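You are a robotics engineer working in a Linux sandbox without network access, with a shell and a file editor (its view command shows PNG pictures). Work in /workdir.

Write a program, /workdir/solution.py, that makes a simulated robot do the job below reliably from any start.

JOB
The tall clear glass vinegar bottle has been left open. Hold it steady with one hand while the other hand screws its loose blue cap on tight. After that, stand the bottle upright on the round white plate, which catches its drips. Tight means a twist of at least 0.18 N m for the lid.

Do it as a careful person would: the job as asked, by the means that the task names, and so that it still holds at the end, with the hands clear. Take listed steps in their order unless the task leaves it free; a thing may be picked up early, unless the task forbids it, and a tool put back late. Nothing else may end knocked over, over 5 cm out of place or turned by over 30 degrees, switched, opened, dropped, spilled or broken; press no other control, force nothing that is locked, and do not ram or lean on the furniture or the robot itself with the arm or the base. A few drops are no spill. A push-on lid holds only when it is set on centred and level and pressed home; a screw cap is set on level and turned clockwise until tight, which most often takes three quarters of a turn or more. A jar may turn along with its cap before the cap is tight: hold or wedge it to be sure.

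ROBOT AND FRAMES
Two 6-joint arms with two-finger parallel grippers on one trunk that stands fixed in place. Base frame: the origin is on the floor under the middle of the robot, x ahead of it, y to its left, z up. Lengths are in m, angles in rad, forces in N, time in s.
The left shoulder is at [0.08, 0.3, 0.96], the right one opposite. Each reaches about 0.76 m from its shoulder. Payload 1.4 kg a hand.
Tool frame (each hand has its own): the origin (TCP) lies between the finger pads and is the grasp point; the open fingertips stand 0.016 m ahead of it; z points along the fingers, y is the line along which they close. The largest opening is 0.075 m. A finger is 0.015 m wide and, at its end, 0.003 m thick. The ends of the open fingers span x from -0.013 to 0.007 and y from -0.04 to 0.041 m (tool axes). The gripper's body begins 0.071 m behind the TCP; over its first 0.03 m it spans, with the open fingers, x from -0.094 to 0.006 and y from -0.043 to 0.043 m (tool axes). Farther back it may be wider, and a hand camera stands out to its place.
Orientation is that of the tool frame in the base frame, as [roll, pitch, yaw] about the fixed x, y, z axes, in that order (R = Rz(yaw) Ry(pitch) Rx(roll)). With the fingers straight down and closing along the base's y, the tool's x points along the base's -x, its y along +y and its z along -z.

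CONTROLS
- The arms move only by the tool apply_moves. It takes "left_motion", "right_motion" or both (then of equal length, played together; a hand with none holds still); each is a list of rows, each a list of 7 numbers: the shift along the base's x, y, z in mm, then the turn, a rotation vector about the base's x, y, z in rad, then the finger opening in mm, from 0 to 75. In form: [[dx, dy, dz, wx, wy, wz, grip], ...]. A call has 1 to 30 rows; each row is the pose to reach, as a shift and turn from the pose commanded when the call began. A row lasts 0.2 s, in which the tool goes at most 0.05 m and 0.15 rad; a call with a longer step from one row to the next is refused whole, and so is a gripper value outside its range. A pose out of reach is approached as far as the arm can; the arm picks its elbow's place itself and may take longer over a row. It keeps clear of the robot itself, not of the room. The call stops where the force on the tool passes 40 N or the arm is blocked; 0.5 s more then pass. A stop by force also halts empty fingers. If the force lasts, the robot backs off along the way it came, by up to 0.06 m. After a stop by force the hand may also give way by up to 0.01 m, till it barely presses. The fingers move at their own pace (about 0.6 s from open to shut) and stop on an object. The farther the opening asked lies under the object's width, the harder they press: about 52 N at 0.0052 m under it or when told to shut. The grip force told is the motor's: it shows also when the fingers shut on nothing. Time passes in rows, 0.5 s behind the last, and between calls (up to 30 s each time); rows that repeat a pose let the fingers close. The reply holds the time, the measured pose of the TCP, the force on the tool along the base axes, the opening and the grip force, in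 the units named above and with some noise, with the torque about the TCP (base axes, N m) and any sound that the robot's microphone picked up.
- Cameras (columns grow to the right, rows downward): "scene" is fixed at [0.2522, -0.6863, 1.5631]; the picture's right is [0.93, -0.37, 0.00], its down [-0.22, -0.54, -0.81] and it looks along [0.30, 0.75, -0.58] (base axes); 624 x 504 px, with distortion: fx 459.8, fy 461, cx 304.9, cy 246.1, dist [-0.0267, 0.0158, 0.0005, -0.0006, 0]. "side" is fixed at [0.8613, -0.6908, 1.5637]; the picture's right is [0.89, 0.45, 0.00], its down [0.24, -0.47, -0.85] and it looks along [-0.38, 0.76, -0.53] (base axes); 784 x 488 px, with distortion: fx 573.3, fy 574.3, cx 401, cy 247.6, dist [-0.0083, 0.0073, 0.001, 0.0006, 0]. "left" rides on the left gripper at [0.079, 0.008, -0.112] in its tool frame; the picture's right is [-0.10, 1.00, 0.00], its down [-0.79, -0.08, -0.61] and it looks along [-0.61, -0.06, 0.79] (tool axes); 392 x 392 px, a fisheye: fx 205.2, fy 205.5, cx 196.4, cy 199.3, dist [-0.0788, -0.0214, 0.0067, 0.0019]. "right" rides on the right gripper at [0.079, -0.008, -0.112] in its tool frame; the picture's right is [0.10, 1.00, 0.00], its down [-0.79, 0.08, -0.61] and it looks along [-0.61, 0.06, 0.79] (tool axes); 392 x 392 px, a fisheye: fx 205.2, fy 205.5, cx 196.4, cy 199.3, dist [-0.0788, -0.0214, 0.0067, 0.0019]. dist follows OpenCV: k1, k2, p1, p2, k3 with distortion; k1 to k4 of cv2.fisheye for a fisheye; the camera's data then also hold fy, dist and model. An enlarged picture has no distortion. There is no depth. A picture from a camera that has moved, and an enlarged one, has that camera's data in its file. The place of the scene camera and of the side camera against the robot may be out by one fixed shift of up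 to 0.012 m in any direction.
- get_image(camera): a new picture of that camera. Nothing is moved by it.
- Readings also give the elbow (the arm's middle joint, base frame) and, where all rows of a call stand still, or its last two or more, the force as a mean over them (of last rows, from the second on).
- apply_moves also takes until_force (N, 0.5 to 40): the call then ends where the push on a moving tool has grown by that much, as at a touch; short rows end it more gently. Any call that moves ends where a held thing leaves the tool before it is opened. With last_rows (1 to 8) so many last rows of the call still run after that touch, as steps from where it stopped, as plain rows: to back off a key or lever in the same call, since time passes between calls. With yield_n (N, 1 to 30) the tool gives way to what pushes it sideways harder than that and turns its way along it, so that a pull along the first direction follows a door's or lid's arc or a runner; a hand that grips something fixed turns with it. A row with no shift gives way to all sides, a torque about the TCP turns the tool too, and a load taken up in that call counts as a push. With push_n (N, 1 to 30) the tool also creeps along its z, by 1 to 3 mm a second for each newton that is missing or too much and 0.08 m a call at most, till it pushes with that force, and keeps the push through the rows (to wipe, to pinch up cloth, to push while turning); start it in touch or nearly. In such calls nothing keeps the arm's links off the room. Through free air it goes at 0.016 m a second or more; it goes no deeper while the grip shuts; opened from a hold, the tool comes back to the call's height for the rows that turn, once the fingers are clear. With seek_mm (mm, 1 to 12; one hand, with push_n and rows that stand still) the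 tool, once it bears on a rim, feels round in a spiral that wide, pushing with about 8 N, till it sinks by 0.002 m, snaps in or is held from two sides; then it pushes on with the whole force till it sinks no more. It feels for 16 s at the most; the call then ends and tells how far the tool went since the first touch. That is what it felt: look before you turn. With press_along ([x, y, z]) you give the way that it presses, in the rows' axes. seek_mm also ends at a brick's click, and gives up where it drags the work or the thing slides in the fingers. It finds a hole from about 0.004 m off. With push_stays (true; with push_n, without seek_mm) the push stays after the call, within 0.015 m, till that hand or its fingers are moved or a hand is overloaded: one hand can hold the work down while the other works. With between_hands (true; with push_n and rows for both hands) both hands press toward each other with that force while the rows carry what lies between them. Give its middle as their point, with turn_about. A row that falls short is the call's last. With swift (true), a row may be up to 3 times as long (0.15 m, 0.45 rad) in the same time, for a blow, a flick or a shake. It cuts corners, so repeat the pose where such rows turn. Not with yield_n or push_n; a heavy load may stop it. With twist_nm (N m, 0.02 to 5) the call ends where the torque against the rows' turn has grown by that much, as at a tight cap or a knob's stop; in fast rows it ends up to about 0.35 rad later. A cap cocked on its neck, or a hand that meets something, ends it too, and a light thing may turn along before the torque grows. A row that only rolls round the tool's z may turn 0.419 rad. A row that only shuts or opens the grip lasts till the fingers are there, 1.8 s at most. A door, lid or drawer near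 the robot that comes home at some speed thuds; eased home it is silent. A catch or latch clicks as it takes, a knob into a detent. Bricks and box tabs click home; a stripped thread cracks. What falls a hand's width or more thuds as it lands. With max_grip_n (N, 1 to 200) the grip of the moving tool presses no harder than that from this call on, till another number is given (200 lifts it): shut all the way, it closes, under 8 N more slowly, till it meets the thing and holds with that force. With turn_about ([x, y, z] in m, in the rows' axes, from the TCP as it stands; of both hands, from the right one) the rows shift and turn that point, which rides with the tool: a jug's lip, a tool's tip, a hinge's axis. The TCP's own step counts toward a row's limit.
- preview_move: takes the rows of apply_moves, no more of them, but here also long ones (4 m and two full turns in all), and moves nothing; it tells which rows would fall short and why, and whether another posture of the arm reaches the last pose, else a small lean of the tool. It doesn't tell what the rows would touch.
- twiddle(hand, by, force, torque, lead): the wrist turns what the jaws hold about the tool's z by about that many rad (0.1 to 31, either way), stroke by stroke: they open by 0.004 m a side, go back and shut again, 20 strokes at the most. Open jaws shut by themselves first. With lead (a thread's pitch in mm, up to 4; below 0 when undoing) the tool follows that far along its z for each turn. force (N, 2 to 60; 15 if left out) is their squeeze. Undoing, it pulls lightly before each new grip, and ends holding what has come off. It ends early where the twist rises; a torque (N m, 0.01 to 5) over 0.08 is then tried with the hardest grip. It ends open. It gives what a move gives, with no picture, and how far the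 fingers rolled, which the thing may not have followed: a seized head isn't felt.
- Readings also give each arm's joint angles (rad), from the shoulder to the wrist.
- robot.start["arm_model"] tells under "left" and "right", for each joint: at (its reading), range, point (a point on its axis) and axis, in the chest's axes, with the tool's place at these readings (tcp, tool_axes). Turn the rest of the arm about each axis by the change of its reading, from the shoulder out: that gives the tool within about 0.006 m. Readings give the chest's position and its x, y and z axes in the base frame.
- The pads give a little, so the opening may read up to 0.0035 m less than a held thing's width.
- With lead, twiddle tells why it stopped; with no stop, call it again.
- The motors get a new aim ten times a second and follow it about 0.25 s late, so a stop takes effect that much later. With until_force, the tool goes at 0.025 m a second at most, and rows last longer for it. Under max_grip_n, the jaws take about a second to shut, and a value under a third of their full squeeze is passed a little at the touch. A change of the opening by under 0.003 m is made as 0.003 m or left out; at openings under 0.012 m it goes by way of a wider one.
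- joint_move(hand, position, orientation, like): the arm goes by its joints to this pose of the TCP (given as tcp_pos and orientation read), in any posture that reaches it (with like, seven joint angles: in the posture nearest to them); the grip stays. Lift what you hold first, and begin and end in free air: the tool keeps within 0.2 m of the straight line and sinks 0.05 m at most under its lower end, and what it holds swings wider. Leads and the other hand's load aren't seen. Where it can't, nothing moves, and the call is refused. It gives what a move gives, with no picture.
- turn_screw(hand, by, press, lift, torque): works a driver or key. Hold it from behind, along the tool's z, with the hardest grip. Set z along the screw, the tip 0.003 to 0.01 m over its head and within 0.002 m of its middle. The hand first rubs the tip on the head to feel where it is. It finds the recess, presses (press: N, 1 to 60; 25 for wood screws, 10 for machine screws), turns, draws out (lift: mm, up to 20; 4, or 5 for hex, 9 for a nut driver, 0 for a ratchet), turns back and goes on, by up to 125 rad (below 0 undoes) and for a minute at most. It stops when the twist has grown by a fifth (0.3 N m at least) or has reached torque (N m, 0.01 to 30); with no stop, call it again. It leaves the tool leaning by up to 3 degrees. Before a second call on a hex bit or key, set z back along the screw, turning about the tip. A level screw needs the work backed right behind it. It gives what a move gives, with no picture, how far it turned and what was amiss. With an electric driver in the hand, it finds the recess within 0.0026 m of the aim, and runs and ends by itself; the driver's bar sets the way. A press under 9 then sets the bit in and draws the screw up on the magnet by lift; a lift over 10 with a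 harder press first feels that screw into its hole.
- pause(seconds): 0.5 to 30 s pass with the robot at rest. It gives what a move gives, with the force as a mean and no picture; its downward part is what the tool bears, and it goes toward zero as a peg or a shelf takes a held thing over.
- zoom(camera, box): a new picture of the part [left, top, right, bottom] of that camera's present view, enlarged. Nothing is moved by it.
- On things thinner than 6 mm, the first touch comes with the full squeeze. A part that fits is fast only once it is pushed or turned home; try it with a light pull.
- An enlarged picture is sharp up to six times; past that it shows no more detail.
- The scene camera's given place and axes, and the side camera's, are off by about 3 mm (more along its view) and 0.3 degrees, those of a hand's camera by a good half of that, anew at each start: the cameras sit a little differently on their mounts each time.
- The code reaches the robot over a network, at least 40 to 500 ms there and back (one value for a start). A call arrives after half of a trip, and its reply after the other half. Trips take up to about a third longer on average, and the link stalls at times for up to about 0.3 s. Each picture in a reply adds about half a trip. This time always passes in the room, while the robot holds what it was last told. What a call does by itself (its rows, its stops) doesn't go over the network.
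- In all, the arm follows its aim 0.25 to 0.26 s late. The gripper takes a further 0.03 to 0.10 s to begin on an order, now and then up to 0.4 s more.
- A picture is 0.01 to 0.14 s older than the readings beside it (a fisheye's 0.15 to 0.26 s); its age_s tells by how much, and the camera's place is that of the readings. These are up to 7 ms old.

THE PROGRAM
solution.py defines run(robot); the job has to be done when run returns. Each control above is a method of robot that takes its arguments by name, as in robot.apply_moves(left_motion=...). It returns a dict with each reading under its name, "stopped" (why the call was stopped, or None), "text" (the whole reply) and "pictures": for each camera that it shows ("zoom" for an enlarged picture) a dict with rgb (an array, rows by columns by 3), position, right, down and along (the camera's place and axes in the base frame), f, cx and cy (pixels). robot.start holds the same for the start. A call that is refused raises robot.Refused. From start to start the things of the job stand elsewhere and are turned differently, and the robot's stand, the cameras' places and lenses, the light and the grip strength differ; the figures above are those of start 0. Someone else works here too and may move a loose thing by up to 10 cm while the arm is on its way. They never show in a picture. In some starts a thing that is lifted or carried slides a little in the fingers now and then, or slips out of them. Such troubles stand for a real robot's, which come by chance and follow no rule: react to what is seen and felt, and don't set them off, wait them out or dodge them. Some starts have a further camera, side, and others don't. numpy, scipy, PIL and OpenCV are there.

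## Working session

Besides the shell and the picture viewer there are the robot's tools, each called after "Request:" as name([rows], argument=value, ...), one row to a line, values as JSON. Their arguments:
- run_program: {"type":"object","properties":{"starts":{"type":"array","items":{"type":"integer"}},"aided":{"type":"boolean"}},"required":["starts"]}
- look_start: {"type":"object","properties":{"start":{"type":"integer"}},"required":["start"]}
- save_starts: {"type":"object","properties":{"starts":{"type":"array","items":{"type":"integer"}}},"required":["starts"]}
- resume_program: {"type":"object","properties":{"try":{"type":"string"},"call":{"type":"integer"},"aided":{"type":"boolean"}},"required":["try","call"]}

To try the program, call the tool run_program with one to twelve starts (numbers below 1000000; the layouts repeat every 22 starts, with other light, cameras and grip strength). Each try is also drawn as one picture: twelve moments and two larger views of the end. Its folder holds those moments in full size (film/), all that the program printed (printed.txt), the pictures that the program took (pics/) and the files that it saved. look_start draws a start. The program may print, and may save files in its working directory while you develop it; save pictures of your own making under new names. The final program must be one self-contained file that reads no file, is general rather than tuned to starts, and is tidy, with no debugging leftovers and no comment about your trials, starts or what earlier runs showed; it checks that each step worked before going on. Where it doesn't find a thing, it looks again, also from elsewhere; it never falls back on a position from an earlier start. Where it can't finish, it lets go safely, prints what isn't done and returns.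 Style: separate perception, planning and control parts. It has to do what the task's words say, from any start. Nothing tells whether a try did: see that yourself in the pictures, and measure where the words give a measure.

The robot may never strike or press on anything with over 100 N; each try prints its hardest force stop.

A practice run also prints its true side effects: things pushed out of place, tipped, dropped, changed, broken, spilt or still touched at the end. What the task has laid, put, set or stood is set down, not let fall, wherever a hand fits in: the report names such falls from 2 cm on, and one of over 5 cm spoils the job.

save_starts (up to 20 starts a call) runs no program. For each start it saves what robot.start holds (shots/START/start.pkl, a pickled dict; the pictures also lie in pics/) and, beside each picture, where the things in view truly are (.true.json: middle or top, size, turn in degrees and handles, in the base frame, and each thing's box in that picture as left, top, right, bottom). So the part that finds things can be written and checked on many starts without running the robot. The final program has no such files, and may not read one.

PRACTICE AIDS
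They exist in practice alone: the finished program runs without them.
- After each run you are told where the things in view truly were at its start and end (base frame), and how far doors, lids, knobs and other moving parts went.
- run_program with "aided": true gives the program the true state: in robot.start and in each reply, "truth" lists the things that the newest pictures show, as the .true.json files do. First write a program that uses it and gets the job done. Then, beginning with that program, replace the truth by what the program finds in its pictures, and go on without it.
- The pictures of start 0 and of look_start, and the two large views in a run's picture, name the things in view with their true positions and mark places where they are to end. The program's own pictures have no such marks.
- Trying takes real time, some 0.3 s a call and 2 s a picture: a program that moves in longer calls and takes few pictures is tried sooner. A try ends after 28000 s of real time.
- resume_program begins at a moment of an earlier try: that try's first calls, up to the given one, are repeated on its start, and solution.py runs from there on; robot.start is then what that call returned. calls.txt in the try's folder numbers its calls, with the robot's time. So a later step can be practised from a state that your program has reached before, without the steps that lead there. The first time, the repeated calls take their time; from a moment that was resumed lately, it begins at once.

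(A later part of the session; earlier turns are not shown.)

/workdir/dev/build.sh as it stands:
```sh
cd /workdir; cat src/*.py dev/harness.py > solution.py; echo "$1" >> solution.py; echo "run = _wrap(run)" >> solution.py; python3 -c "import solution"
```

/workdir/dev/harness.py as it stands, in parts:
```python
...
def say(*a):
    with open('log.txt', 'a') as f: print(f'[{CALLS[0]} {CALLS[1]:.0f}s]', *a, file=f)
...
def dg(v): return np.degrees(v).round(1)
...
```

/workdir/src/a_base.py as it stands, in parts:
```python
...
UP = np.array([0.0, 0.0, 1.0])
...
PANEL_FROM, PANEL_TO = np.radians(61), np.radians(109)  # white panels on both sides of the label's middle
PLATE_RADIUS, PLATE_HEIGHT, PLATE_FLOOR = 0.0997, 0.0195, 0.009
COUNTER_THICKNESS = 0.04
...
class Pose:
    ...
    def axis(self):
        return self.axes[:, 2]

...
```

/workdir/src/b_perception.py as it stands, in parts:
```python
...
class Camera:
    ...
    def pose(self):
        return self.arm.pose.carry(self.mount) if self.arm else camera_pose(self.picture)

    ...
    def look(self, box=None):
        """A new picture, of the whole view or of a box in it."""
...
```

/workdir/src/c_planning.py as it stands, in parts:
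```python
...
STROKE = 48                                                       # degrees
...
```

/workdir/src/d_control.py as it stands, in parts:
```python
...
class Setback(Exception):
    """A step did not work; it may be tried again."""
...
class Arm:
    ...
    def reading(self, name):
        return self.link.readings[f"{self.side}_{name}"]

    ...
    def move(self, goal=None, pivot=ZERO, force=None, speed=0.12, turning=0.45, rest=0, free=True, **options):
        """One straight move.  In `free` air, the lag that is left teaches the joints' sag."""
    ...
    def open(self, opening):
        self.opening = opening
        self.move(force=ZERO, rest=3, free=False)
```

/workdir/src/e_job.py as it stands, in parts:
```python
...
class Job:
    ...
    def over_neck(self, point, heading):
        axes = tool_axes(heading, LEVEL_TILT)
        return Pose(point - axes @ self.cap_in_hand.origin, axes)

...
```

```bash
cd /workdir; cat src/e_job.py; cat dev/harness.py; cat dev/show.py
```

```text
# ======================================================================================
# The job
# ======================================================================================

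SEARCH_MIDDLE, SEARCH_SPREAD = np.array([0.64, 0.02, 0.91]), np.array([0.23, 0.42, 0.05])  # all that is in reach
NEARBY, FAR_AND_WIDE = np.array([0.025, 0.025, 0.015]), np.array([0.13, 0.13, 0.0])
BOTTLE_WEIGHT = 4.0                     # N, a first guess
CAP_SQUEEZE, FULL_SQUEEZE = 20, 200     # N
CARRY_HEIGHT = 0.012


class Scene:
    """Where the counter and the things on it were last seen."""

    def __init__(self, fixed_cameras, hand_cameras):
        self.fixed_cameras, self.hand_cameras = fixed_cameras, hand_cameras
        self.height, self.edge, self.places = None, None, {}

    def survey(self):
        """Look for everything with the fixed cameras; the things' feet give the counter's height."""
        seen = [(shape, camera, camera.find(shape, SEARCH_MIDDLE, SEARCH_SPREAD))
                for camera in self.fixed_cameras for shape in (PLATE, BOTTLE, CAP)]
        seen = sorted((entry for entry in seen if entry[2]), key=lambda entry: entry[2].support)
        if not seen:
            raise Setback("no camera shows the things")
        self.height = float(np.median([sighting.pose.origin[2] for _, _, sighting in seen]))
        for shape, camera, sighting in seen:
            if abs(sighting.pose.origin[2] - self.height) < 0.025:
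                self.places[shape.name] = self.on_counter(shape, camera, sighting)

    def on_counter(self, shape, camera, sighting):
        """The thing's foot, moved along the line of sight to the counter's height."""
        ray = sighting.pose.at(shape.middle) - camera.pose.origin
        if camera.arm:
            return sighting.pose.origin * FLAT + self.height * UP
        return sighting.pose.origin + ray * (self.height - sighting.pose.origin[2]) / ray[2]

    def locate(self, shape):
        """Look for a thing again: first where it was, then all over the counter."""
        everywhere = (SEARCH_MIDDLE * FLAT + self.height * UP, SEARCH_SPREAD * FLAT + NEARBY * UP)
        searches = [(camera, self.places[shape.name], NEARBY) for camera in self.fixed_cameras
                    if shape.name in self.places]
        searches += [(camera, *everywhere) for camera in self.fixed_cameras]
        searches += [(camera, everywhere[0], everywhere[1] + 0.05 * UP) for camera in self.hand_cameras]
        for camera, middle, spread in searches:
            sighting = camera.find(shape, middle, spread)
            if sighting:
                self.places[shape.name] = self.on_counter(shape, camera, sighting)
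                return self.places[shape.name]
        return None

    def obstacles(self, *shapes, shift=ZERO):
        heights = {"bottle": BOTTLE_HEIGHT, "cap": CAP_HEIGHT, "plate": PLATE_HEIGHT}
        return [Obstacle(self.places[shape.name] + shift, shape.breadth, heights[shape.name])
                for shape in shapes if shape.name in self.places]


class Hand(Arm):
    """An arm that aims by its own camera."""

    def __init__(self, link, side):
        super().__init__(link, side)
        self.camera = Camera(link.robot, side, self)
        self.inward = -1 if side == "left" else 1

    def go_home(self):
        self.move(Pose(np.array([0.38, -0.31 * self.inward, 1.1]), tool_axes(20 * self.inward, 58)), rest=1)

    def learn_from(self, shape, sighting):
        """Calibrate by a sighting, and give the thing's foot as it is then reckoned."""
        in_tool = self.pose.relative(sighting.pose)
        distance = length(in_tool.at(shape.middle) - self.camera.mount.origin)
        self.calibration.learn(self.joints, in_tool, shape.middle, 0.001 + 0.06 * distance ** 2,
                               0.02 if shape is BOTTLE else 0.05)
        self.last_axes = self.pose.carry(in_tool).axes
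        return self.pose.carry(in_tool).at(shape.middle) - shape.middle * UP

    def sight(self, shape):
        """The foot of the watched thing, looked for where it should be and then around there."""
        spread = 3 * self.calibration.doubt(self.joints) + 0.008
        for wider in (ZERO, FAR_AND_WIDE):
            sighting = self.camera.find(shape, self.calibration.foot, spread + wider)
            if sighting:
                return self.learn_from(shape, sighting)
        return None


def needed(value, lack):
    if value is None:
        raise Setback(lack)
    return value


class Job:
    def __init__(self, robot):
        link = Link(robot)
        self.left, self.right = Hand(link, "left"), Hand(link, "right")
        self.scene = Scene([Camera(robot, name) for name in ("scene", "side") if name in robot.start["pictures"]],
                           [self.right.camera, self.left.camera])
        self.bottle_in_hand = None      # the bottle's pose in the left tool's frame
        self.bottle_grip = None         # (heading, tilt) of the left hand
        self.cap_in_hand = None         # the cap's pose in the right tool's frame
        self.weight = BOTTLE_WEIGHT

    # --- Getting ready ----------------------------------------------------------------

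    def get_ready(self):
        scene = self.scene
        scene.survey()
        views = [camera.look() for camera in scene.fixed_cameras]
        scene.edge = counter_edge(views, scene.height)
        for hand in (self.left, self.right):
            hand.move(Pose(hand.pose.origin * FLAT + [-0.01, 0.0, 1.0], tool_axes(0, 5)))
            hand.go_home()
            hand.calibration.watch([0.0, 0.0, scene.height], 0.006)
        for shape in (BOTTLE, CAP, PLATE):
            if shape.name not in scene.places:
                needed(scene.locate(shape), f"the {shape.name} was not found")
        say("ready", scene.height, scene.edge, scene.places)

    # --- The cap's way to the right hand ----------------------------------------------

    def home_in(self, hand, shape, plan, standoffs):
        """Near a thing in steps, looking and planning anew at each.  Gives its foot and the grip."""
        foot, stage = hand.calibration.foot, 0
        for _ in range(len(standoffs) + 5):
            hand.settle(standoffs[stage](plan(foot)), tolerance=0.006, tries=2, rest=1)
            expected, foot = foot, needed(hand.sight(shape), f"the {hand.side} hand lost sight of the {shape.name}")
            if stage > 0 and length(foot - expected) > 0.025:
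                hand.move(backed_off(hand.pose, 0.06, 0.04))
                raise Setback(f"the {shape.name} is not where it was")
            if stage < len(standoffs) - 1:
                stage += 1
            elif length(foot - expected) < 0.006:
                return foot, plan(foot)
        raise Setback(f"the {shape.name} could not be pinned down")

    def pinch_cap(self, grip):
        right = self.right
        right.settle(grip, speed=0.04, rest=1)
        right.shut(CAP_SQUEEZE)
        say("pinch", right.width, right.reading("gripper_force"), mm(right.pose.origin - grip.origin))
        if not 0.026 < right.width < 0.035:
            right.open(CAP_OPEN)
            raise Setback("the fingers missed the cap")

    def stage_cap(self):
        """Fetch the cap with a steep grip and lay it down near the counter's edge."""
        right, scene = self.right, self.scene
        right.opening = CAP_OPEN
        right.calibration.watch(scene.places["cap"][:2], 0.008)
        cap = right.sight(CAP)
        shift = ZERO if cap is None else np.clip(right.calibration.foot - scene.places["cap"], -0.015, 0.015)
        obstacles = scene.obstacles(BOTTLE, PLATE, shift=shift)

        def plan(foot):
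            return needed(plan_steep_grip(right, foot, obstacles), "no grip on the cap is free")

        cap, grip = self.home_in(right, CAP, plan, [lambda g: backed_off(g, 0.06, 0.05), lambda g: backed_off(g, 0.005, 0.018)])
        place = needed(plan_staging(right, grip, cap, scene.edge + shift[0], obstacles), "there is no room for the cap")
        say("steep", mm(grip.origin - cap), dg(np.arctan2(grip.axis[1], grip.axis[0])), dg(np.arccos(-grip.axis[2])), place)
        self.pinch_cap(grip)
        grip = right.pose
        right.move(grip.shifted(CARRY_HEIGHT * UP), speed=0.04)
        right.settle(grip.shifted(place - cap + CARRY_HEIGHT * UP), tolerance=0.004, tries=2, speed=0.08)
        right.move(grip.shifted(place - cap - 0.002 * UP), speed=0.03, force=-1.5 * UP, free=False, rest=1)
        say("laid", mm(right.pose.origin - grip.origin - place + cap))
        right.open(CAP_OPEN)
        right.move(backed_off(right.pose, 0.015, 0.03), speed=0.05, rest=1)
        right.calibration.watch(place[:2], 0.004)
        scene.places["cap"] = needed(right.sight(CAP), "the cap is not where it was laid") * FLAT + scene.height * UP

    def take_cap(self):
        """Take the cap from near the edge with a level hand."""
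        right, scene = self.right, self.scene
        obstacles = scene.obstacles(BOTTLE, PLATE)

        def plan(foot):
            heading = needed(plan_level_grip(right, foot, scene.edge, obstacles), "the cap is out of a level hand's reach")
            return grip_on(foot, CAP_GRIP_HEIGHT, heading, LEVEL_TILT)

        def looking_down(grip):
            return Pose(backed_off(grip, 0.015, 0.035).origin, grip.axes @ rotation([0, np.radians(20), 0]))

        cap, grip = self.home_in(right, CAP, plan, [looking_down])
        right.move(grip.shifted(0.012 * UP), speed=0.05)
        self.pinch_cap(grip)
        self.cap_in_hand = right.pose.relative(Pose.upright(cap))
        say("expected in hand", mm(self.cap_in_hand.origin))
        right.move(right.pose.shifted(0.09 * UP), speed=0.08, rest=1)
        self.check_cap_in_hand()

    def check_cap_in_hand(self, view=None):
        right = self.right
        expected = right.pose.carry(self.cap_in_hand)
        view = view or right.camera.look(right.camera.box_on(expected.at(CAP.middle), 0.032))
        sighting = fit_around(view, CAP, expected, 0.008)
        say("in hand", mm(right.pose.relative(sighting.pose).origin), dg(sighting.pose.axis[:2]), round(sighting.support, 2), right.width)
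        if sighting.support < 0.35 or right.width < 0.02:
            raise Setback("the cap is not in the hand")
        self.cap_in_hand = right.pose.relative(sighting.pose)
        return sighting.pose

    # --- The bottle in the left hand --------------------------------------------------

    def take_bottle(self):
        left, scene = self.left, self.scene
        left.calibration.watch(needed(scene.locate(BOTTLE), "the bottle was not found")[:2], 0.008)
        obstacles = scene.obstacles(PLATE, CAP)

        def plan(foot):
            self.bottle_grip = needed(plan_bottle_grip(left, foot, obstacles), "no grip on the bottle is free")
            return grip_on(foot, BOTTLE_GRIP_HEIGHT, *self.bottle_grip)

        bottle, grip = self.home_in(left, BOTTLE, plan, [lambda g: backed_off(g, 0.19, 0.07), lambda g: backed_off(g, 0.12, 0.025),
                                                         lambda g: backed_off(g, 0.065, 0.005)])
        left.settle(backed_off(grip, 0.05, 0.0), tolerance=0.002, speed=0.05)
        left.move(grip, speed=0.04, rest=1)
        self.bottle_in_hand = left.pose.relative(Pose(bottle, left.last_axes))
        say("bottle grip", self.bottle_grip, mm(self.bottle_in_hand.origin))
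        self.clasp_bottle()

    def see_bottle_in_hand(self):
        left = self.left
        sighting = fit(left.camera.look(), LABEL, left.pose.carry(self.bottle_in_hand), 0.008)
        say("bottle in hand", mm(left.pose.local(sighting.pose.at(BOTTLE_GRIP_HEIGHT))), dg(sighting.pose.axis[:2]), round(sighting.support, 2),
            "foot", sighting.pose.origin, "true", TRUTH.get("vinegar bottle", {}).get("foot_top_z"), TRUTH.get("vinegar bottle", {}).get("tilt"), true_foot("bottle"))
        if sighting.support < LABEL.least_support:
            raise Setback("the bottle is not between the fingers")
        self.bottle_in_hand = left.pose.relative(sighting.pose)
        return sighting.pose

    def clasp_bottle(self):
        left = self.left
        self.see_bottle_in_hand()
        left.shut(FULL_SQUEEZE)
        say("clasp", left.width, left.reading("gripper_force"))
        if not 0.058 < left.width < 0.07:
            left.open(WIDE_OPEN)
            raise Setback("the fingers missed the bottle")
        self.see_bottle_in_hand()

    def carry_bottle(self, foot, heading, tolerance=0.004, speed=0.06):
        """Bring the held bottle's foot to a point, bearing as much weight as that takes."""
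        left, pivot = self.left, self.bottle_in_hand.origin
        axes = tool_axes(heading, self.bottle_grip[1])
        goal = Pose(foot - axes @ pivot, axes)
        for _ in range(4):
            left.move(goal, pivot, force=self.weight * UP, speed=speed, turning=0.25, free=False, rest=1)
            short = foot - left.pose.place(pivot)
            say("carry", mm(short), dg(turn_between(left.pose.axes, axes)), round(self.weight, 1), left.reading("ft_force"))
            if abs(short[2]) < tolerance:
                break
            self.weight = float(np.clip(self.weight + 120 * short[2], 1.0, 12.0))
        self.bottle_grip = (heading, self.bottle_grip[1])

    def set_bottle_down(self, foot):
        left, pivot = self.left, self.bottle_in_hand.origin
        axes = tool_axes(*self.bottle_grip)
        left.move(Pose(foot - 0.004 * UP - axes @ pivot, axes), pivot, speed=0.025, free=False)
        left.move(Pose(left.pose.origin, axes), force=ZERO, free=False, rest=1)
        say("down", mm(left.pose.place(pivot) - foot))
        left.open(WIDE_OPEN)

    def hold_bottle_ready(self):
        """Hold the bottle standing where the right hand can work on its neck."""
        left, scene = self.left, self.scene
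        self.take_bottle()
        bottle = left.pose.place(self.bottle_in_hand.origin)
        spot, heading = needed(plan_work_spot(left, self.right, bottle, *self.bottle_grip, scene.edge, scene.obstacles(PLATE, CAP)),
                               "there is no room to work on the bottle")
        say("work spot", spot, heading, bottle)
        if spot is not bottle or heading != self.bottle_grip[0]:
            self.carry_bottle(bottle + CARRY_HEIGHT * UP, self.bottle_grip[0], speed=0.03)
            self.see_bottle_in_hand()
            self.carry_bottle(spot + CARRY_HEIGHT * UP, heading)
            self.see_bottle_in_hand()
            self.set_bottle_down(spot)
            self.clasp_bottle()
        left.move(force=-2.0 * UP, free=False)
        scene.places["bottle"] = left.pose.place(self.bottle_in_hand.origin) * FLAT + scene.height * UP

    # --- Screwing ---------------------------------------------------------------------

    def see_neck(self, span):
        """The middle of the bottle's mouth, and the picture that shows it."""
        right = self.right
        foot = right.calibration.foot
        view = right.camera.look(right.camera.box_on(foot + (RING_HEIGHT + 0.017) * UP, 0.03 + span))
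        sighting = fit_around(view, RING, Pose.upright(foot), span)
        say("ring", round(sighting.support, 2))
        if sighting.support < RING.least_support:
            raise Setback("the bottle's neck was not seen")
        return sighting, view

    def over_neck(self, point, heading):
        axes = tool_axes(heading, LEVEL_TILT)
        return Pose(point - axes @ self.cap_in_hand.origin, axes)

    def aim_cap(self, span):
        """The points of the bottle's mouth and of the held cap's foot, from one picture."""
        ring, view = self.see_neck(span)
        self.check_cap_in_hand(view)
        mouth = self.right.learn_from(RING, ring) + BOTTLE_HEIGHT * UP
        cap = self.right.pose.carry(self.cap_in_hand).at(0.004) - 0.004 * UP
        say("  cap - mouth", mm(cap - mouth), "true", None if not TRUTH else mm(true_foot("cap") - true_foot("bottle") - BOTTLE_HEIGHT * UP), TRUTH.get("lid", {}).get("tilt"), TRUTH.get("vinegar bottle", {}).get("tilt"))
        return mouth, cap

    def set_cap_on(self):
        right = self.right
        right.calibration.watch(self.scene.places["bottle"][:2], 0.012)
        self.first_heading = heading = plan_strokes(right, right.calibration.foot) or 56
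        mouth = right.calibration.foot + BOTTLE_HEIGHT * UP
        right.move(backed_off(self.over_neck(mouth, heading - STROKE), 0.07, 0.03))
        right.move(self.over_neck(mouth + 0.022 * UP, heading - STROKE), rest=1)
        mouth, cap = self.aim_cap(0.025)
        right.move(self.over_neck(mouth + 0.012 * UP, heading), self.cap_in_hand.origin, rest=1)
        mouth, cap = self.aim_cap(0.012)
        for _ in range(3):
            for _ in range(5):
                right.settle(self.over_neck(mouth + 0.005 * UP, heading), 0.001, 2, self.cap_in_hand.origin, speed=0.03, rest=1)
                mouth, cap = self.aim_cap(0.006)
                if length((cap - mouth) * FLAT) < 0.001:
                    break
            right.move(self.over_neck(mouth - 0.009 * UP, heading), self.cap_in_hand.origin, speed=0.015, free=False)
            right.move(force=-2.0 * UP, free=False, rest=1)
            mouth, cap = self.aim_cap(0.006)
            if cap[2] < mouth[2] - 0.005:
                return
            right.move(right.pose.shifted(0.01 * UP), force=ZERO, speed=0.03, free=False)
        raise Setback("the cap does not go over the neck")

    def regrip_cap(self):
        right = self.right
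        right.open(STROKE_OPEN)
        foot = right.calibration.foot
        for _ in range(3):
            grip = grip_on(foot, RING_HEIGHT + 0.017, self.first_heading, LEVEL_TILT)
            right.move(grip, np.array([0, 0, -GRIP_DEPTH]), turning=0.4, speed=0.03, rest=1)
            ring, view = self.see_neck(0.008)
            foot = right.learn_from(RING, ring)
            miss = right.pose.origin - grip_on(foot, RING_HEIGHT + 0.017, self.first_heading, LEVEL_TILT).origin
            cap = fit_around(view, CAP, Pose.upright(ring.pose.at(RING_HEIGHT) + 0.007 * UP), 0.005)
            say("regrip", mm(miss), "cap", mm(cap.pose.origin - ring.pose.at(RING_HEIGHT)), dg(cap.pose.axis[:2]), round(cap.support, 2), TRUTH.get("lid"))
            if length(miss) < 0.003:
                break
        right.shut(25)
        if not 0.026 < right.width < 0.035:
            raise Setback("the fingers missed the cap")
        self.cap_in_hand = Pose(right.pose.local(foot + RING_HEIGHT * UP) * [1, 0, 1], np.eye(3))

    def screw_cap_tight(self):
        right, left = self.right, self.left
        for stroke in range(12):
            if stroke:
                self.regrip_cap()
            centre = right.pose.place(self.cap_in_hand.origin)
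            twists = [(right.reading("moment")[2], left.reading("moment")[2])]
            for turned in np.linspace(0, STROKE, 6)[1:]:
                right.move(self.over_neck(centre, self.first_heading - turned), self.cap_in_hand.origin,
                           force=-2.0 * UP, turning=0.3, free=False)
                twists.append((right.reading("moment")[2], left.reading("moment")[2]))
                if twists[-1][0] - twists[-1][1] > 0.85:
                    say("TIGHT", twists)
                    return
            say("stroke", stroke, twists, right.width)
        raise Setback("the cap does not get tight")

    def leave_cap(self):
        right = self.right
        right.move(force=ZERO, free=False)
        right.open(CAP_OPEN)
        right.move(backed_off(right.pose, 0.08, 0.01), speed=0.06)
        right.go_home()

    # --- On to the plate --------------------------------------------------------------

    def stand_bottle_on_plate(self):
        left, scene = self.left, self.scene
        left.move(force=ZERO, free=False)
        bottle = self.see_bottle_in_hand().origin
        seen = scene.locate(BOTTLE)
        shift = (bottle - seen) * FLAT if seen is not None else ZERO
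        plate = (needed(scene.locate(PLATE), "the plate was not found") + shift) * FLAT + bottle[2] * UP
        say("shift", mm(shift))
        heading = needed(plan_heading_at(left, plate, *self.bottle_grip), "the plate is out of reach")
        self.carry_bottle(bottle + CARRY_HEIGHT * UP, self.bottle_grip[0], speed=0.03)
        over = (PLATE_HEIGHT + CARRY_HEIGHT) * UP
        away = length(bottle - plate)
        share = max(0.0, 1 - (PLATE_RADIUS + BOTTLE_RADIUS + 0.02) / away)
        self.carry_bottle(bottle + share * (plate - bottle) + over, self.bottle_grip[0] + share * (heading - self.bottle_grip[0]))
        self.see_bottle_in_hand()
        self.carry_bottle(plate + over, heading)
        self.see_bottle_in_hand()
        self.set_bottle_down(plate + PLATE_FLOOR * UP)
        self.see_bottle_in_hand()
        left.move(backed_off(left.pose, 0.08, 0.005), speed=0.04)
        left.go_home()

    def do(self):
        self.get_ready()
        self.stage_cap()
        self.hold_bottle_ready()
        self.take_cap()
        self.set_cap_on()
        self.screw_cap_tight()
        self.leave_cap()
        self.stand_bottle_on_plate()


def run(robot):
    Job(robot).do()


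# ---- development harness ----
import pickle, traceback
np.set_printoptions(precision=4, suppress=True, linewidth=200)
LOG = []; TRUTH = {}
class Spy:
    def __init__(s, robot):
        s.r = robot; s.start = dict(robot.start); s.Refused = robot.Refused; s.n = 0; s.last = robot.start
        if NO_SIDE: s.start['pictures'] = {k: v for k, v in s.start['pictures'].items() if k != 'side'}
        s.note(robot.start)
    def note(s, r):
        for t in r.get('truth', []) or []:
            if isinstance(t, dict): TRUTH[t['name']] = t
    def __getattr__(s, name):
        def call(**kw):
            r = getattr(s.r, name)(**kw); s.n += 1; s.note(r); CALLS[0] = s.n
            if 'clock' in r: s.last = r; CALLS[1] = r['clock']
            if r.get('stopped'): say('STOPPED', r['stopped'])
            for k in r:
                if 'sound' in k or 'heard' in k: say('SOUND', r[k])
            return r
        return call
CALLS = [0, 0]
def say(*a):
    with open('log.txt', 'a') as f: print(f'[{CALLS[0]} {CALLS[1]:.0f}s]', *a, file=f)
def mm(v): return np.round(np.asarray(v) * 1000, 1)
def dg(v): return np.degrees(v).round(1)
_look = Camera.look
def look(self, box=None):
    v = _look(self, box)
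    LOG.append(dict(cam=self.name, pic=v.lens, pose=(v.pose.origin, v.pose.axes), gains=self.gains, truth=dict(TRUTH), n=CALLS[0], tag=str(CALLS[0]), fits=[],
                    joints=self.arm.joints if self.arm else None, mount=(self.mount.origin, self.mount.axes) if self.arm else None))
    v.log = LOG[-1]
    return v
Camera.look = look
_fit = fit
def fit(view, shape, pose, slack, lean_spread=0.05, rounds=6):
    s = _fit(view, shape, pose, slack, lean_spread, rounds)
    if rounds > 2 and hasattr(view, 'log'): view.log['fits'].append((shape.name, s.pose.origin, s.pose.axes, s.support))
    return s
_find = Camera.find
NAMES = dict(cap='lid', bottle='vinegar bottle', ring='vinegar bottle', label='vinegar bottle', plate='side plate')
def true_foot(name):
    t = TRUTH.get(NAMES[name])
    return None if t is None else np.array([*t['centre'][:2], t['foot_top_z'][0]])
def find(self, shape, middle, spread):
    s = _find(self, shape, middle, spread); T = true_foot(shape.name)
    say('find', self.name, shape.name, 'NONE' if s is None else f"{s.pose.origin} lean {dg(s.pose.axis[:2])} q {s.support:.2f} off {mm(s.pose.origin - middle)}" + ('' if T is None else f' err {mm(s.pose.origin - T)}'))
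    return s
Camera.find = find
_learn = Calibration.learn
def learn(self, joints, in_tool, height, noise, lean_noise):
    seen = self.linkage.tool(joints + self.offsets)[0].carry(in_tool); m = seen.at(height) - self.foot - height * UP
    _learn(self, joints, in_tool, height, noise, lean_noise)
    LOG[-1]['learn'] = (joints, in_tool.origin, in_tool.axes, height, noise, lean_noise)
    say('   learn misfit', mm(m), dg(seen.axis[:2]), 'offsets', dg(self.offsets), 'foot', self.foot)
Calibration.learn = learn
NO_SIDE = False
def _wrap(f):
    def run(robot):
        try: f(Spy(robot))
        except Exception: say(traceback.format_exc()); print('CRASH', traceback.format_exc()[-300:])
        finally: pickle.dump(LOG, open('log.pkl', 'wb'))
    return run
from load import *
SH={s.name:s for s in(CAP,RING,BOTTLE,LABEL,PLATE)}
def best_fits(l):
    b={}
    for n,o,ax,q in l['fits']:
        if n not in b or q>=b[n][1]: b[n]=(Pose(o,ax),q)
    return b
def draw(l,crop=True):
    v=View(l['pic'],l['gains'],Pose(*l['pose'])); S=2; im=cv2.resize(v.lens['rgb'][...,::-1],None,fx=S,fy=S,interpolation=cv2.INTER_CUBIC); U=[]
    for n,(pose,q) in best_fits(l).items():
        P,N=SH[n].outline(v,pose); uv=v.project(P); off,ok=find_edges(v,SH[n],uv,N,2); U.append(uv)
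        for u,o,k in zip(uv,off,ok): cv2.circle(im,tuple(int(x) for x in np.clip(np.round((u+.5)*S-.5),-9,9999)),2,(0,255,0) if k and abs(o)<1 else (0,0,255),-1)
    if crop and U:
        uv=np.concatenate(U); c=(uv.min(0)+uv.max(0))/2*S; h=min(int(np.ptp(uv,axis=0).max()*S*.65)+10,600); im=cv2.getRectSubPix(im,(2*h,2*h),(float(c[0]),float(c[1])))
    return im[::-1,::-1].copy() if l['cam'] in('left','right') else im
if __name__=='__main__':
    ims=[];lab=[]; h=int(sys.argv[1]); cols=int(sys.argv[2])
    for a in sys.argv[3:]:
        d,ns=a.split(':'); L=pickle.load(open(glob.glob(f'runs/{d}')[0]+'/log.pkl','rb'))
        for n in ns.split(','):
            for l in L:
                if l['n']==int(n.strip('f')): ims.append(draw(l,'f' not in n)); lab.append(f"{d[-4:]} {n}")
    mont(ims,'dev/m.png',h,cols,lab)
```

```bash
cd /workdir; sh dev/build.sh; ls runs | tail -5
```

```text
013_start65
014_start44
014_start45
014_start48
014_start52
```

Request:
run_program(starts=[0], aided=true)

```text
start 0: the program ran to its end; ended at 206 s after 149 calls; force stops 0; side effects: none; picture: runs/015_start0/film.png
truly, at the start (base frame, m): vinegar bottle middle [0.607, -0.009, 1.026], turned -33.0 degrees; side plate middle [0.63, 0.262, 0.92], turned 33.0 degrees; lid middle [0.64, -0.18, 0.919], turned -90.0 degrees
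truly, at the end (base frame, m): vinegar bottle middle [0.626, 0.256, 1.033], turned -23.0 degrees; side plate middle [0.63, 0.262, 0.92], turned 33.0 degrees; lid middle [0.626, 0.256, 1.144], turned 72.0 degrees
truly, parts that move: right hot plate heat dial turns from 210 (shut) to 0 (open) degrees: 210 at the start, 210 to 210 on the way, 210 at the end; left hot plate heat dial turns from 210 (shut) to 0 (open) degrees: 210 at the start, 210 to 210 on the way, 210 at the end
```

```bash
cd /workdir; cat runs/015_start0/log.txt
```

```text
[5 0s] find scene plate [0.6242 0.259  0.9096] lean [0.  0.1] q 0.48 off [-15.8 239.   -0.4] err [-5.8 -3.  -0.4]
[10 0s] find scene bottle [ 0.606  -0.0023  0.9027] lean [0.2 0.3] q 0.65 off [-34.  -22.3  -7.3] err [-1.   6.7 -7.3]
[12 0s] find scene cap [ 0.6346 -0.181   0.9096] lean [0.1 0.1] q 0.72 off [  -5.4 -201.    -0.4] err [-5.4 -1.  -0.4]
[17 0s] find side plate [0.6234 0.2597 0.911 ] lean [ 0.3 -0.1] q 0.53 off [-16.6 239.7   1. ] err [-6.6 -2.3  1. ]
[20 0s] find side bottle [0.5964 0.0004 0.9004] lean [-0.3  0.8] q 0.68 off [-43.6 -19.6  -9.6] err [-10.6   9.4  -9.6]
[22 0s] find side cap [ 0.6345 -0.183   0.912 ] lean [-0.1 -0.1] q 1.00 off [  -5.5 -203.     2. ] err [-5.5 -3.   2. ]
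[28 20s] ready 0.9096245922059154 0.5200000000000002 {'plate': array([0.6229, 0.2617, 0.9096]), 'bottle': array([ 0.6009, -0.0112,  0.9096]), 'cap': array([ 0.6337, -0.1811,  0.9096])}
[30 20s] find right cap [ 0.6402 -0.1872  0.9083] lean [-0.4 -0.7] q 1.00 off [ 6.5 -6.1 -1.4] err [ 0.2 -7.2 -1.7]
[30 20s]    learn misfit [ 6.4 -6.3 -1.4] [-0.4 -0.7] offsets [ 0.  -0.  -0.   0.4  0.5 -0.4] foot [ 0.6346 -0.1816  0.9092]
[33 24s] find right cap [ 0.6356 -0.1769  0.9118] lean [-0.8 -0.6] q 0.95 off [1.1 4.7 2.6] err [-4.4  3.1  1.8]
[33 24s]    learn misfit [0.9 4.6 2.6] [-0.8 -0.6] offsets [-0.1  0.   0.   0.7  0.3 -0.6] foot [ 0.6343 -0.18    0.9094]
[36 26s] find right cap [ 0.6345 -0.1776  0.9102] lean [0.3 0.2] q 0.82 off [0.3 2.3 0.8] err [-5.5  2.4  0.2]
[36 26s]    learn misfit [0.3 2.4 0.8] [0.3 0.2] offsets [-0.2  0.1  0.   0.7  0.6 -0.9] foot [ 0.6346 -0.1787  0.9096]
[36 26s] steep [-3.8 -1.1 19.1] 16.0 46.0 [ 0.5709 -0.28    0.9098]
[38 32s] pinch 0.0307 19.9 [ 0.5  0.1 -3.1]
[41 37s] laid [-1.6 -0.3 -1.7]
[45 41s] find right cap [ 0.5702 -0.2807  0.9099] lean [-0.5 -0.3] q 0.87 off [-0.7 -0.7  0.2] err [-5.8 -0.7 -0.1]
[45 41s]    learn misfit [-0.8 -0.7  0.2] [-0.5 -0.3] offsets [-0.1  0.1  0.   0.6  0.6 -0.9] foot [ 0.5705 -0.2803  0.9097]
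[46 41s] find scene bottle [ 0.6056 -0.0028  0.9032] lean [0.1 0.2] q 0.63 off [ 4.8  8.4 -6.4] err [-1.4  6.2 -6.8]
[48 45s] find left bottle [ 0.6085 -0.01    0.9211] lean [-0.1 -1.5] q 0.75 off [ 7.   0.8 11.5] err [ 1.5 -1.  11.1]
[48 45s]    learn misfit [ 6.8 -2.2 11.4] [-0.1 -1.5] offsets [ 0.1  0.1  0.2 -0.1 -0.5 -0.7] foot [ 0.6037 -0.0131  0.9133]
[50 47s] find left bottle [ 0.6039 -0.0111  0.9183] lean [ 0.4 -0.6] q 0.79 off [0.2 2.1 5.1] err [-3.1 -2.1  8.3]
[50 47s]    learn misfit [1.  0.9 5. ] [ 0.4 -0.6] offsets [ 0.1  0.3  0.3 -0.4 -0.6 -0.8] foot [ 0.6042 -0.0132  0.9154]
[52 50s] find left bottle [ 0.604  -0.0117  0.9173] lean [ 0. -0.] q 0.65 off [-0.2  1.5  1.9] err [-3.  -2.7  7.3]
[52 50s]    learn misfit [-0.1  1.5  1.9] [ 0. -0.] offsets [ 0.   0.4  0.4 -0.5 -0.6 -0.8] foot [ 0.6042 -0.0127  0.916 ]
[54 54s] bottle grip (-50, 84) [116.1  -0.6   7.3]
[55 54s] bottle in hand [ 4.8 -0.1 -5.1] [-1.4  1.7] 0.86 foot [ 0.6059 -0.0141  0.9158] true [0.91, 1.143] 0 [ 0.607 -0.009  0.91 ]
[56 57s] clasp 0.0634 52.0
[57 57s] bottle in hand [ 4.7  0.  -5.5] [-1.3  1.7] 0.87 foot [ 0.6063 -0.0145  0.9159] true [0.91, 1.143] 0 [ 0.608 -0.009  0.91 ]
[57 57s] work spot [ 0.6063 -0.0145  0.9159] -50 [ 0.6063 -0.0145  0.9159]
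[60 60s] find right cap [ 0.5717 -0.2771  0.9075] lean [ 2.1 -0.2] q 0.80 off [ 1.2  3.1 -2.2] err [-4.3  2.9 -2.5]
[60 60s]    learn misfit [ 1.6  3.1 -2.2] [ 2.1 -0.2] offsets [-0.2 -0.   0.2  0.3  0.4 -1.2] foot [ 0.5717 -0.2798  0.9094]
[64 69s] pinch 0.0307 20.1 [-0.5 -0.1 -0.7]
[64 69s] expected in hand [11.5  0.  -2.5]
[66 71s] in hand [12.9  0.9 -2.3] [ 0.2 -0. ] 0.84 0.0307
[69 76s] ring 0.87
[69 76s] in hand [12.1  1.  -2.2] [0.8 0.2] 0.93 0.0307
[69 76s]    learn misfit [0.5 1.8 0.9] [ 0.5 -1.1] offsets [-0.2  0.   0.2  0.4  0.6 -1.6] foot [ 0.6063 -0.0133  0.9093]
[69 76s]   cap - mouth [ 2.9 -0.1 15.4] true [ 2.  0. 15.] 1 0
[71 79s] ring 0.93
[71 79s] in hand [12.4  1.8 -1.7] [0.3 0.4] 0.67 0.0307
[71 79s]    learn misfit [ 2.  -0.9 -0.5] [-0.  -0.5] offsets [-0.3 -0.   0.1  0.5  0.9 -1.6] foot [ 0.6065 -0.0136  0.9096]
[71 79s]   cap - mouth [-2.   1.7  8.6] true [-2.  1.  8.] 1 0
[74 82s] ring 0.88
[74 82s] in hand [13.1  1.4 -2.1] [-0.   0.5] 0.57 0.0307
[74 82s]    learn misfit [ 0.6 -1.2  0.4] [ 0.1 -0. ] offsets [-0.2 -0.1  0.1  0.6  0.9 -1.6] foot [ 0.6065 -0.0139  0.9097]
[74 82s]   cap - mouth [0.2 0.  3.2] true [ 0. -1.  3.] 0 0
[77 86s] ring 0.81
[77 86s] in hand [13.2  1.4 -2.6] [0.4 1.1] 0.57 0.0307
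[77 86s]    learn misfit [-0.1 -1.  -0.7] [0.3 0.2] offsets [-0.2 -0.1  0.1  0.6  0.9 -1.7] foot [ 0.6065 -0.0141  0.9097]
[77 86s]   cap - mouth [  0.3   0.6 -11.1] true [  0.  -1. -11.] 0 0
[82 93s] stroke 0 [(0.03, 0.04), (0.14, -0.06), (0.13, -0.08), (0.09, 0.02), (0.09, 0.04), (0.13, 0.04)] 0.0307
[85 98s] ring 0.8
[85 98s]    learn misfit [ 0.1 -0.4 -0.5] [0.  0.3] offsets [-0.2 -0.1  0.1  0.6  0.9 -1.7] foot [ 0.6065 -0.0142  0.9098]
[85 98s] regrip [-1.2 -0.1  4.4] cap [0.4 1.1 6.8] [0.8 0.2] 0.64 {'name': 'lid', 'centre': [0.608, -0.01, 1.14], 'size': [0.032, 0.032, 0.018], 'yaw': -75.0, 'tilt': 0, 'foot_top_z': [1.131, 1.149]}
[87 100s] ring 0.82
[87 100s]    learn misfit [ 0.1 -0.4 -0.3] [-0.2 -0.3] offsets [-0.2 -0.1  0.1  0.6  0.9 -1.7] foot [ 0.6064 -0.0142  0.9097]
[87 100s] regrip [-0.3  0.4  1.2] cap [0.6 1.7 7.1] [ 0.2 -0.8] 0.68 {'name': 'lid', 'centre': [0.608, -0.01, 1.14], 'size': [0.032, 0.032, 0.018], 'yaw': -75.0, 'tilt': 0, 'foot_top_z': [1.131, 1.149]}
[93 110s] stroke 1 [(-0.04, -0.05), (0.15, 0.0), (0.06, 0.02), (0.09, 0.06), (0.11, 0.08), (0.07, -0.02)] 0.0309
[96 115s] ring 0.78
[96 115s]    learn misfit [ 0.7 -0.8 -0.1] [ 0.1 -0.4] offsets [-0.2 -0.1  0.1  0.6  0.9 -1.7] foot [ 0.6064 -0.0143  0.9097]
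[96 115s] regrip [-0.3  0.5  0.9] cap [0.6 1.4 6.5] [ 0.4 -0.9] 0.68 {'name': 'lid', 'centre': [0.609, -0.011, 1.14], 'size': [0.032, 0.032, 0.018], 'yaw': -116.0, 'tilt': 1, 'foot_top_z': [1.131, 1.149]}
[102 125s] stroke 2 [(-0.11, -0.03), (0.07, -0.04), (0.09, 0.0), (0.15, -0.02), (0.05, -0.02), (0.13, -0.04)] 0.0307
[105 130s] ring 0.84
[105 130s]    learn misfit [ 0.1 -1.  -0.4] [-0.1 -0.4] offsets [-0.2 -0.1  0.1  0.7  0.9 -1.8] foot [ 0.6064 -0.0144  0.9097]
[105 130s] regrip [-0.3  0.4  1.5] cap [0.5 1.2 5.8] [0.5 0.2] 0.65 {'name': 'lid', 'centre': [0.609, -0.011, 1.139], 'size': [0.032, 0.032, 0.018], 'yaw': -164.0, 'tilt': 0, 'foot_top_z': [1.13, 1.148]}
[111 141s] stroke 3 [(-0.05, 0.0), (0.07, -0.09), (0.09, -0.04), (0.06, -0.01), (0.08, 0.05), (0.09, -0.13)] 0.0307
[114 146s] ring 0.81
[114 146s]    learn misfit [ 0.3 -0.6 -0.2] [-0.3 -0.5] offsets [-0.2 -0.1  0.1  0.7  0.9 -1.8] foot [ 0.6064 -0.0144  0.9096]
[114 146s] regrip [ 0.1  0.6 -0.4] cap [0.4 1.5 5.3] [ 1.5 -0.3] 0.59 {'name': 'lid', 'centre': [0.609, -0.011, 1.139], 'size': [0.032, 0.032, 0.018], 'yaw': 150.0, 'tilt': 0, 'foot_top_z': [1.129, 1.148]}
[120 156s] stroke 4 [(-0.11, 0.04), (0.06, -0.03), (0.13, 0.03), (0.1, -0.07), (0.14, -0.03), (0.1, -0.04)] 0.0307
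[123 161s] ring 0.78
[123 161s]    learn misfit [ 0.1 -0.9 -0.6] [-0.2 -0.1] offsets [-0.2 -0.1  0.1  0.7  0.9 -1.8] foot [ 0.6063 -0.0145  0.9096]
[123 161s] regrip [-0.4  2.4 -0.5] cap [0.5 1.5 5. ] [ 0.8 -0.3] 0.61 {'name': 'lid', 'centre': [0.609, -0.011, 1.138], 'size': [0.032, 0.032, 0.018], 'yaw': 102.0, 'tilt': 0, 'foot_top_z': [1.129, 1.147]}
[129 172s] TIGHT [(-0.09, -0.01), (0.11, 0.02), (0.2, -0.09), (0.33, -0.19), (0.39, -0.3), (0.95, -0.78)]
[135 182s] bottle in hand [ 4.6  0.2 -5.5] [-1.6  2.1] 0.87 foot [ 0.607  -0.0159  0.9161] true [0.91, 1.143] 0 [ 0.608 -0.01   0.91 ]
[136 182s] find scene bottle [ 0.6026 -0.0118  0.9115] lean [-0.4 -0.7] q 0.59 off [-3.2  2.8  1.8] err [-5.4 -1.8  1.5]
[137 182s] find scene plate NONE
[138 182s] find side plate [0.6225 0.2651 0.9077] lean [ 0.3 -0.5] q 0.50 off [-0.4  3.4 -1.9] err [-7.5  3.1 -2.3]
[138 182s] shift [ 3.2 -6.4  0. ]
[139 186s] carry [-1.5  0.4  2.9] [-0.  -0.1 -0.3] 4.0 [1.6, 0.1, -6.5]
[140 189s] carry [-1.8 -0.3  1.3] [-0.2 -0.  -0.5] 4.0 [6.4, -2.1, -4.5]
[141 189s] bottle in hand [ 4.8  0.4 -5.4] [-1.3  1.4] 0.85 foot [0.6171 0.1041 0.946 ] true [0.938, 1.172] 1 [0.617 0.105 0.938]
[142 193s] carry [-1.3 -1.2 -0.1] [-0.3  0.1 -0.2] 4.0 [-3.8, -2.2, -4.8]
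[143 193s] bottle in hand [ 4.8 -0.  -5.4] [-1.8  1.2] 0.85 foot [0.6277 0.2564 0.9477] true [0.942, 1.176] 1 [0.627 0.257 0.942]
[145 197s] down [-0.4 -0.2 -5.3]
[147 200s] bottle in hand [ 4.1 -1.8 -5. ] [-1.8  0.7] 0.85 foot [0.6261 0.2558 0.9197] true [0.916, 1.149] 0 [0.626 0.256 0.916]
```

View /workdir/runs/015_start0/film.png

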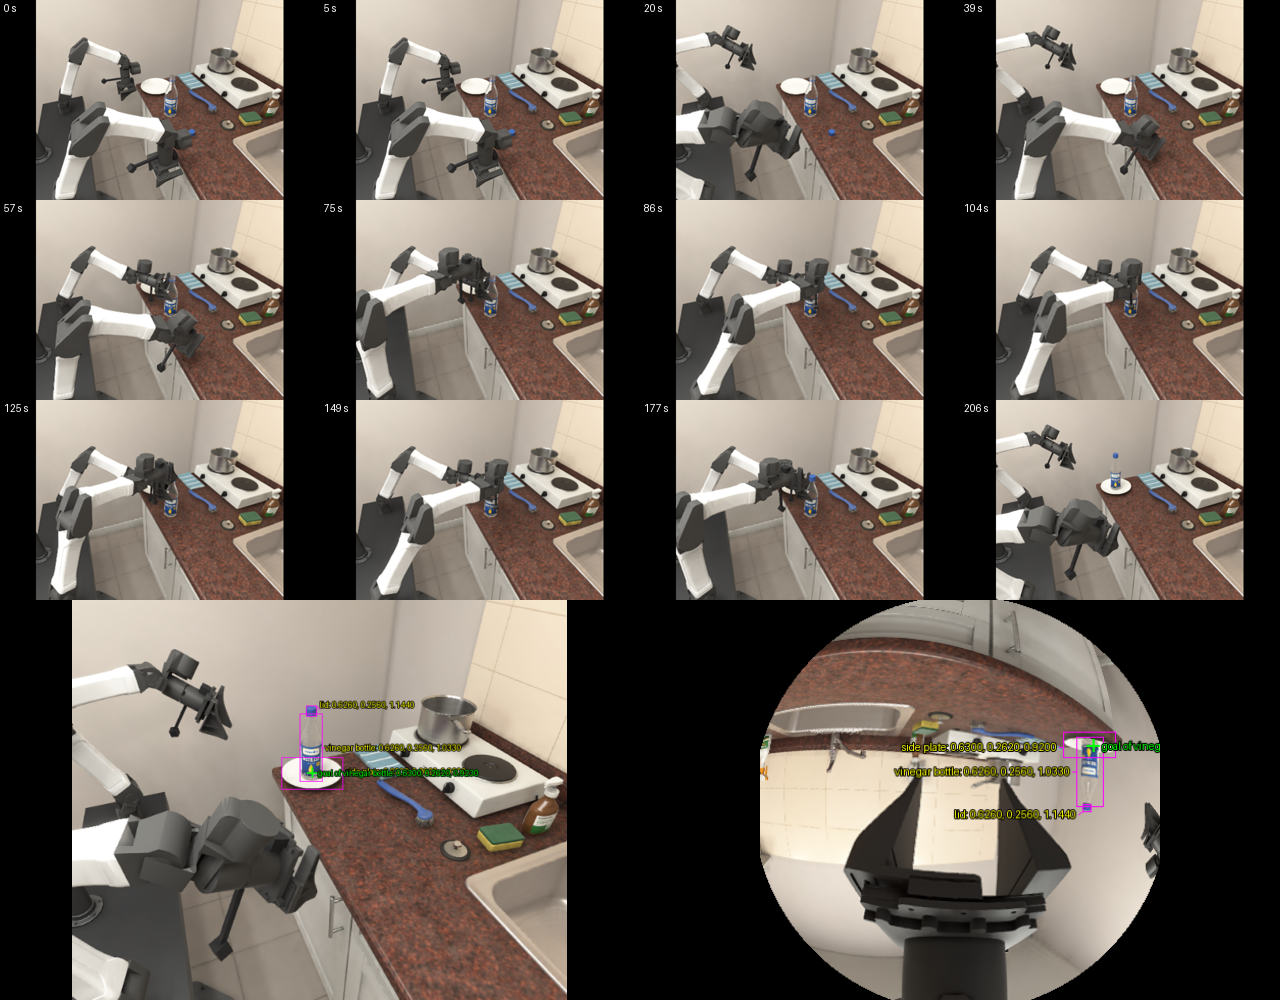

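```bash
cd /workdir; python3 - <<'E'
import re
p='src/e_job.py'; s=open(p).read()
old=s[s.index("            twists = [(right.reading"):s.index("        raise Setback(\"the cap does not get tight\")")]
new='''            twists = [(right.reading("moment")[2], left.reading("moment")[2])]
            turned = 0
            while turned < STROKE:
                twist = twists[-1][0] - twists[-1][1]
                turned = min(turned + (8 if twist < 0.28 else 3), STROKE)
                right.move(self.over_neck(centre, self.first_heading - turned), self.cap_in_hand.origin,
                           force=-2.0 * UP, turning=0.3, free=False)
                twists.append((right.reading("moment")[2], left.reading("moment")[2], turned, float(dg(np.arctan2(right.pose.axis[1], right.pose.axis[0])))))
                if twists[-1][0] - twists[-1][1] > 0.95:
                    say("TIGHT", twists)
                    right.camera.look()
                    say(TRUTH.get("lid"), TRUTH.get("vinegar bottle"))
                    return
            say("stroke", stroke, twists, right.width)
'''
s=s.replace(old,new); open(p,'w').write(s)
p='src/a_base.py'; s=open(p).read(); s=s.replace("0.0997, 0.0195, 0.009","0.0997, 0.0195, 0.006"); open(p,'w').write(s)
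E
sh dev/build.sh
```

```text
(no output)
```

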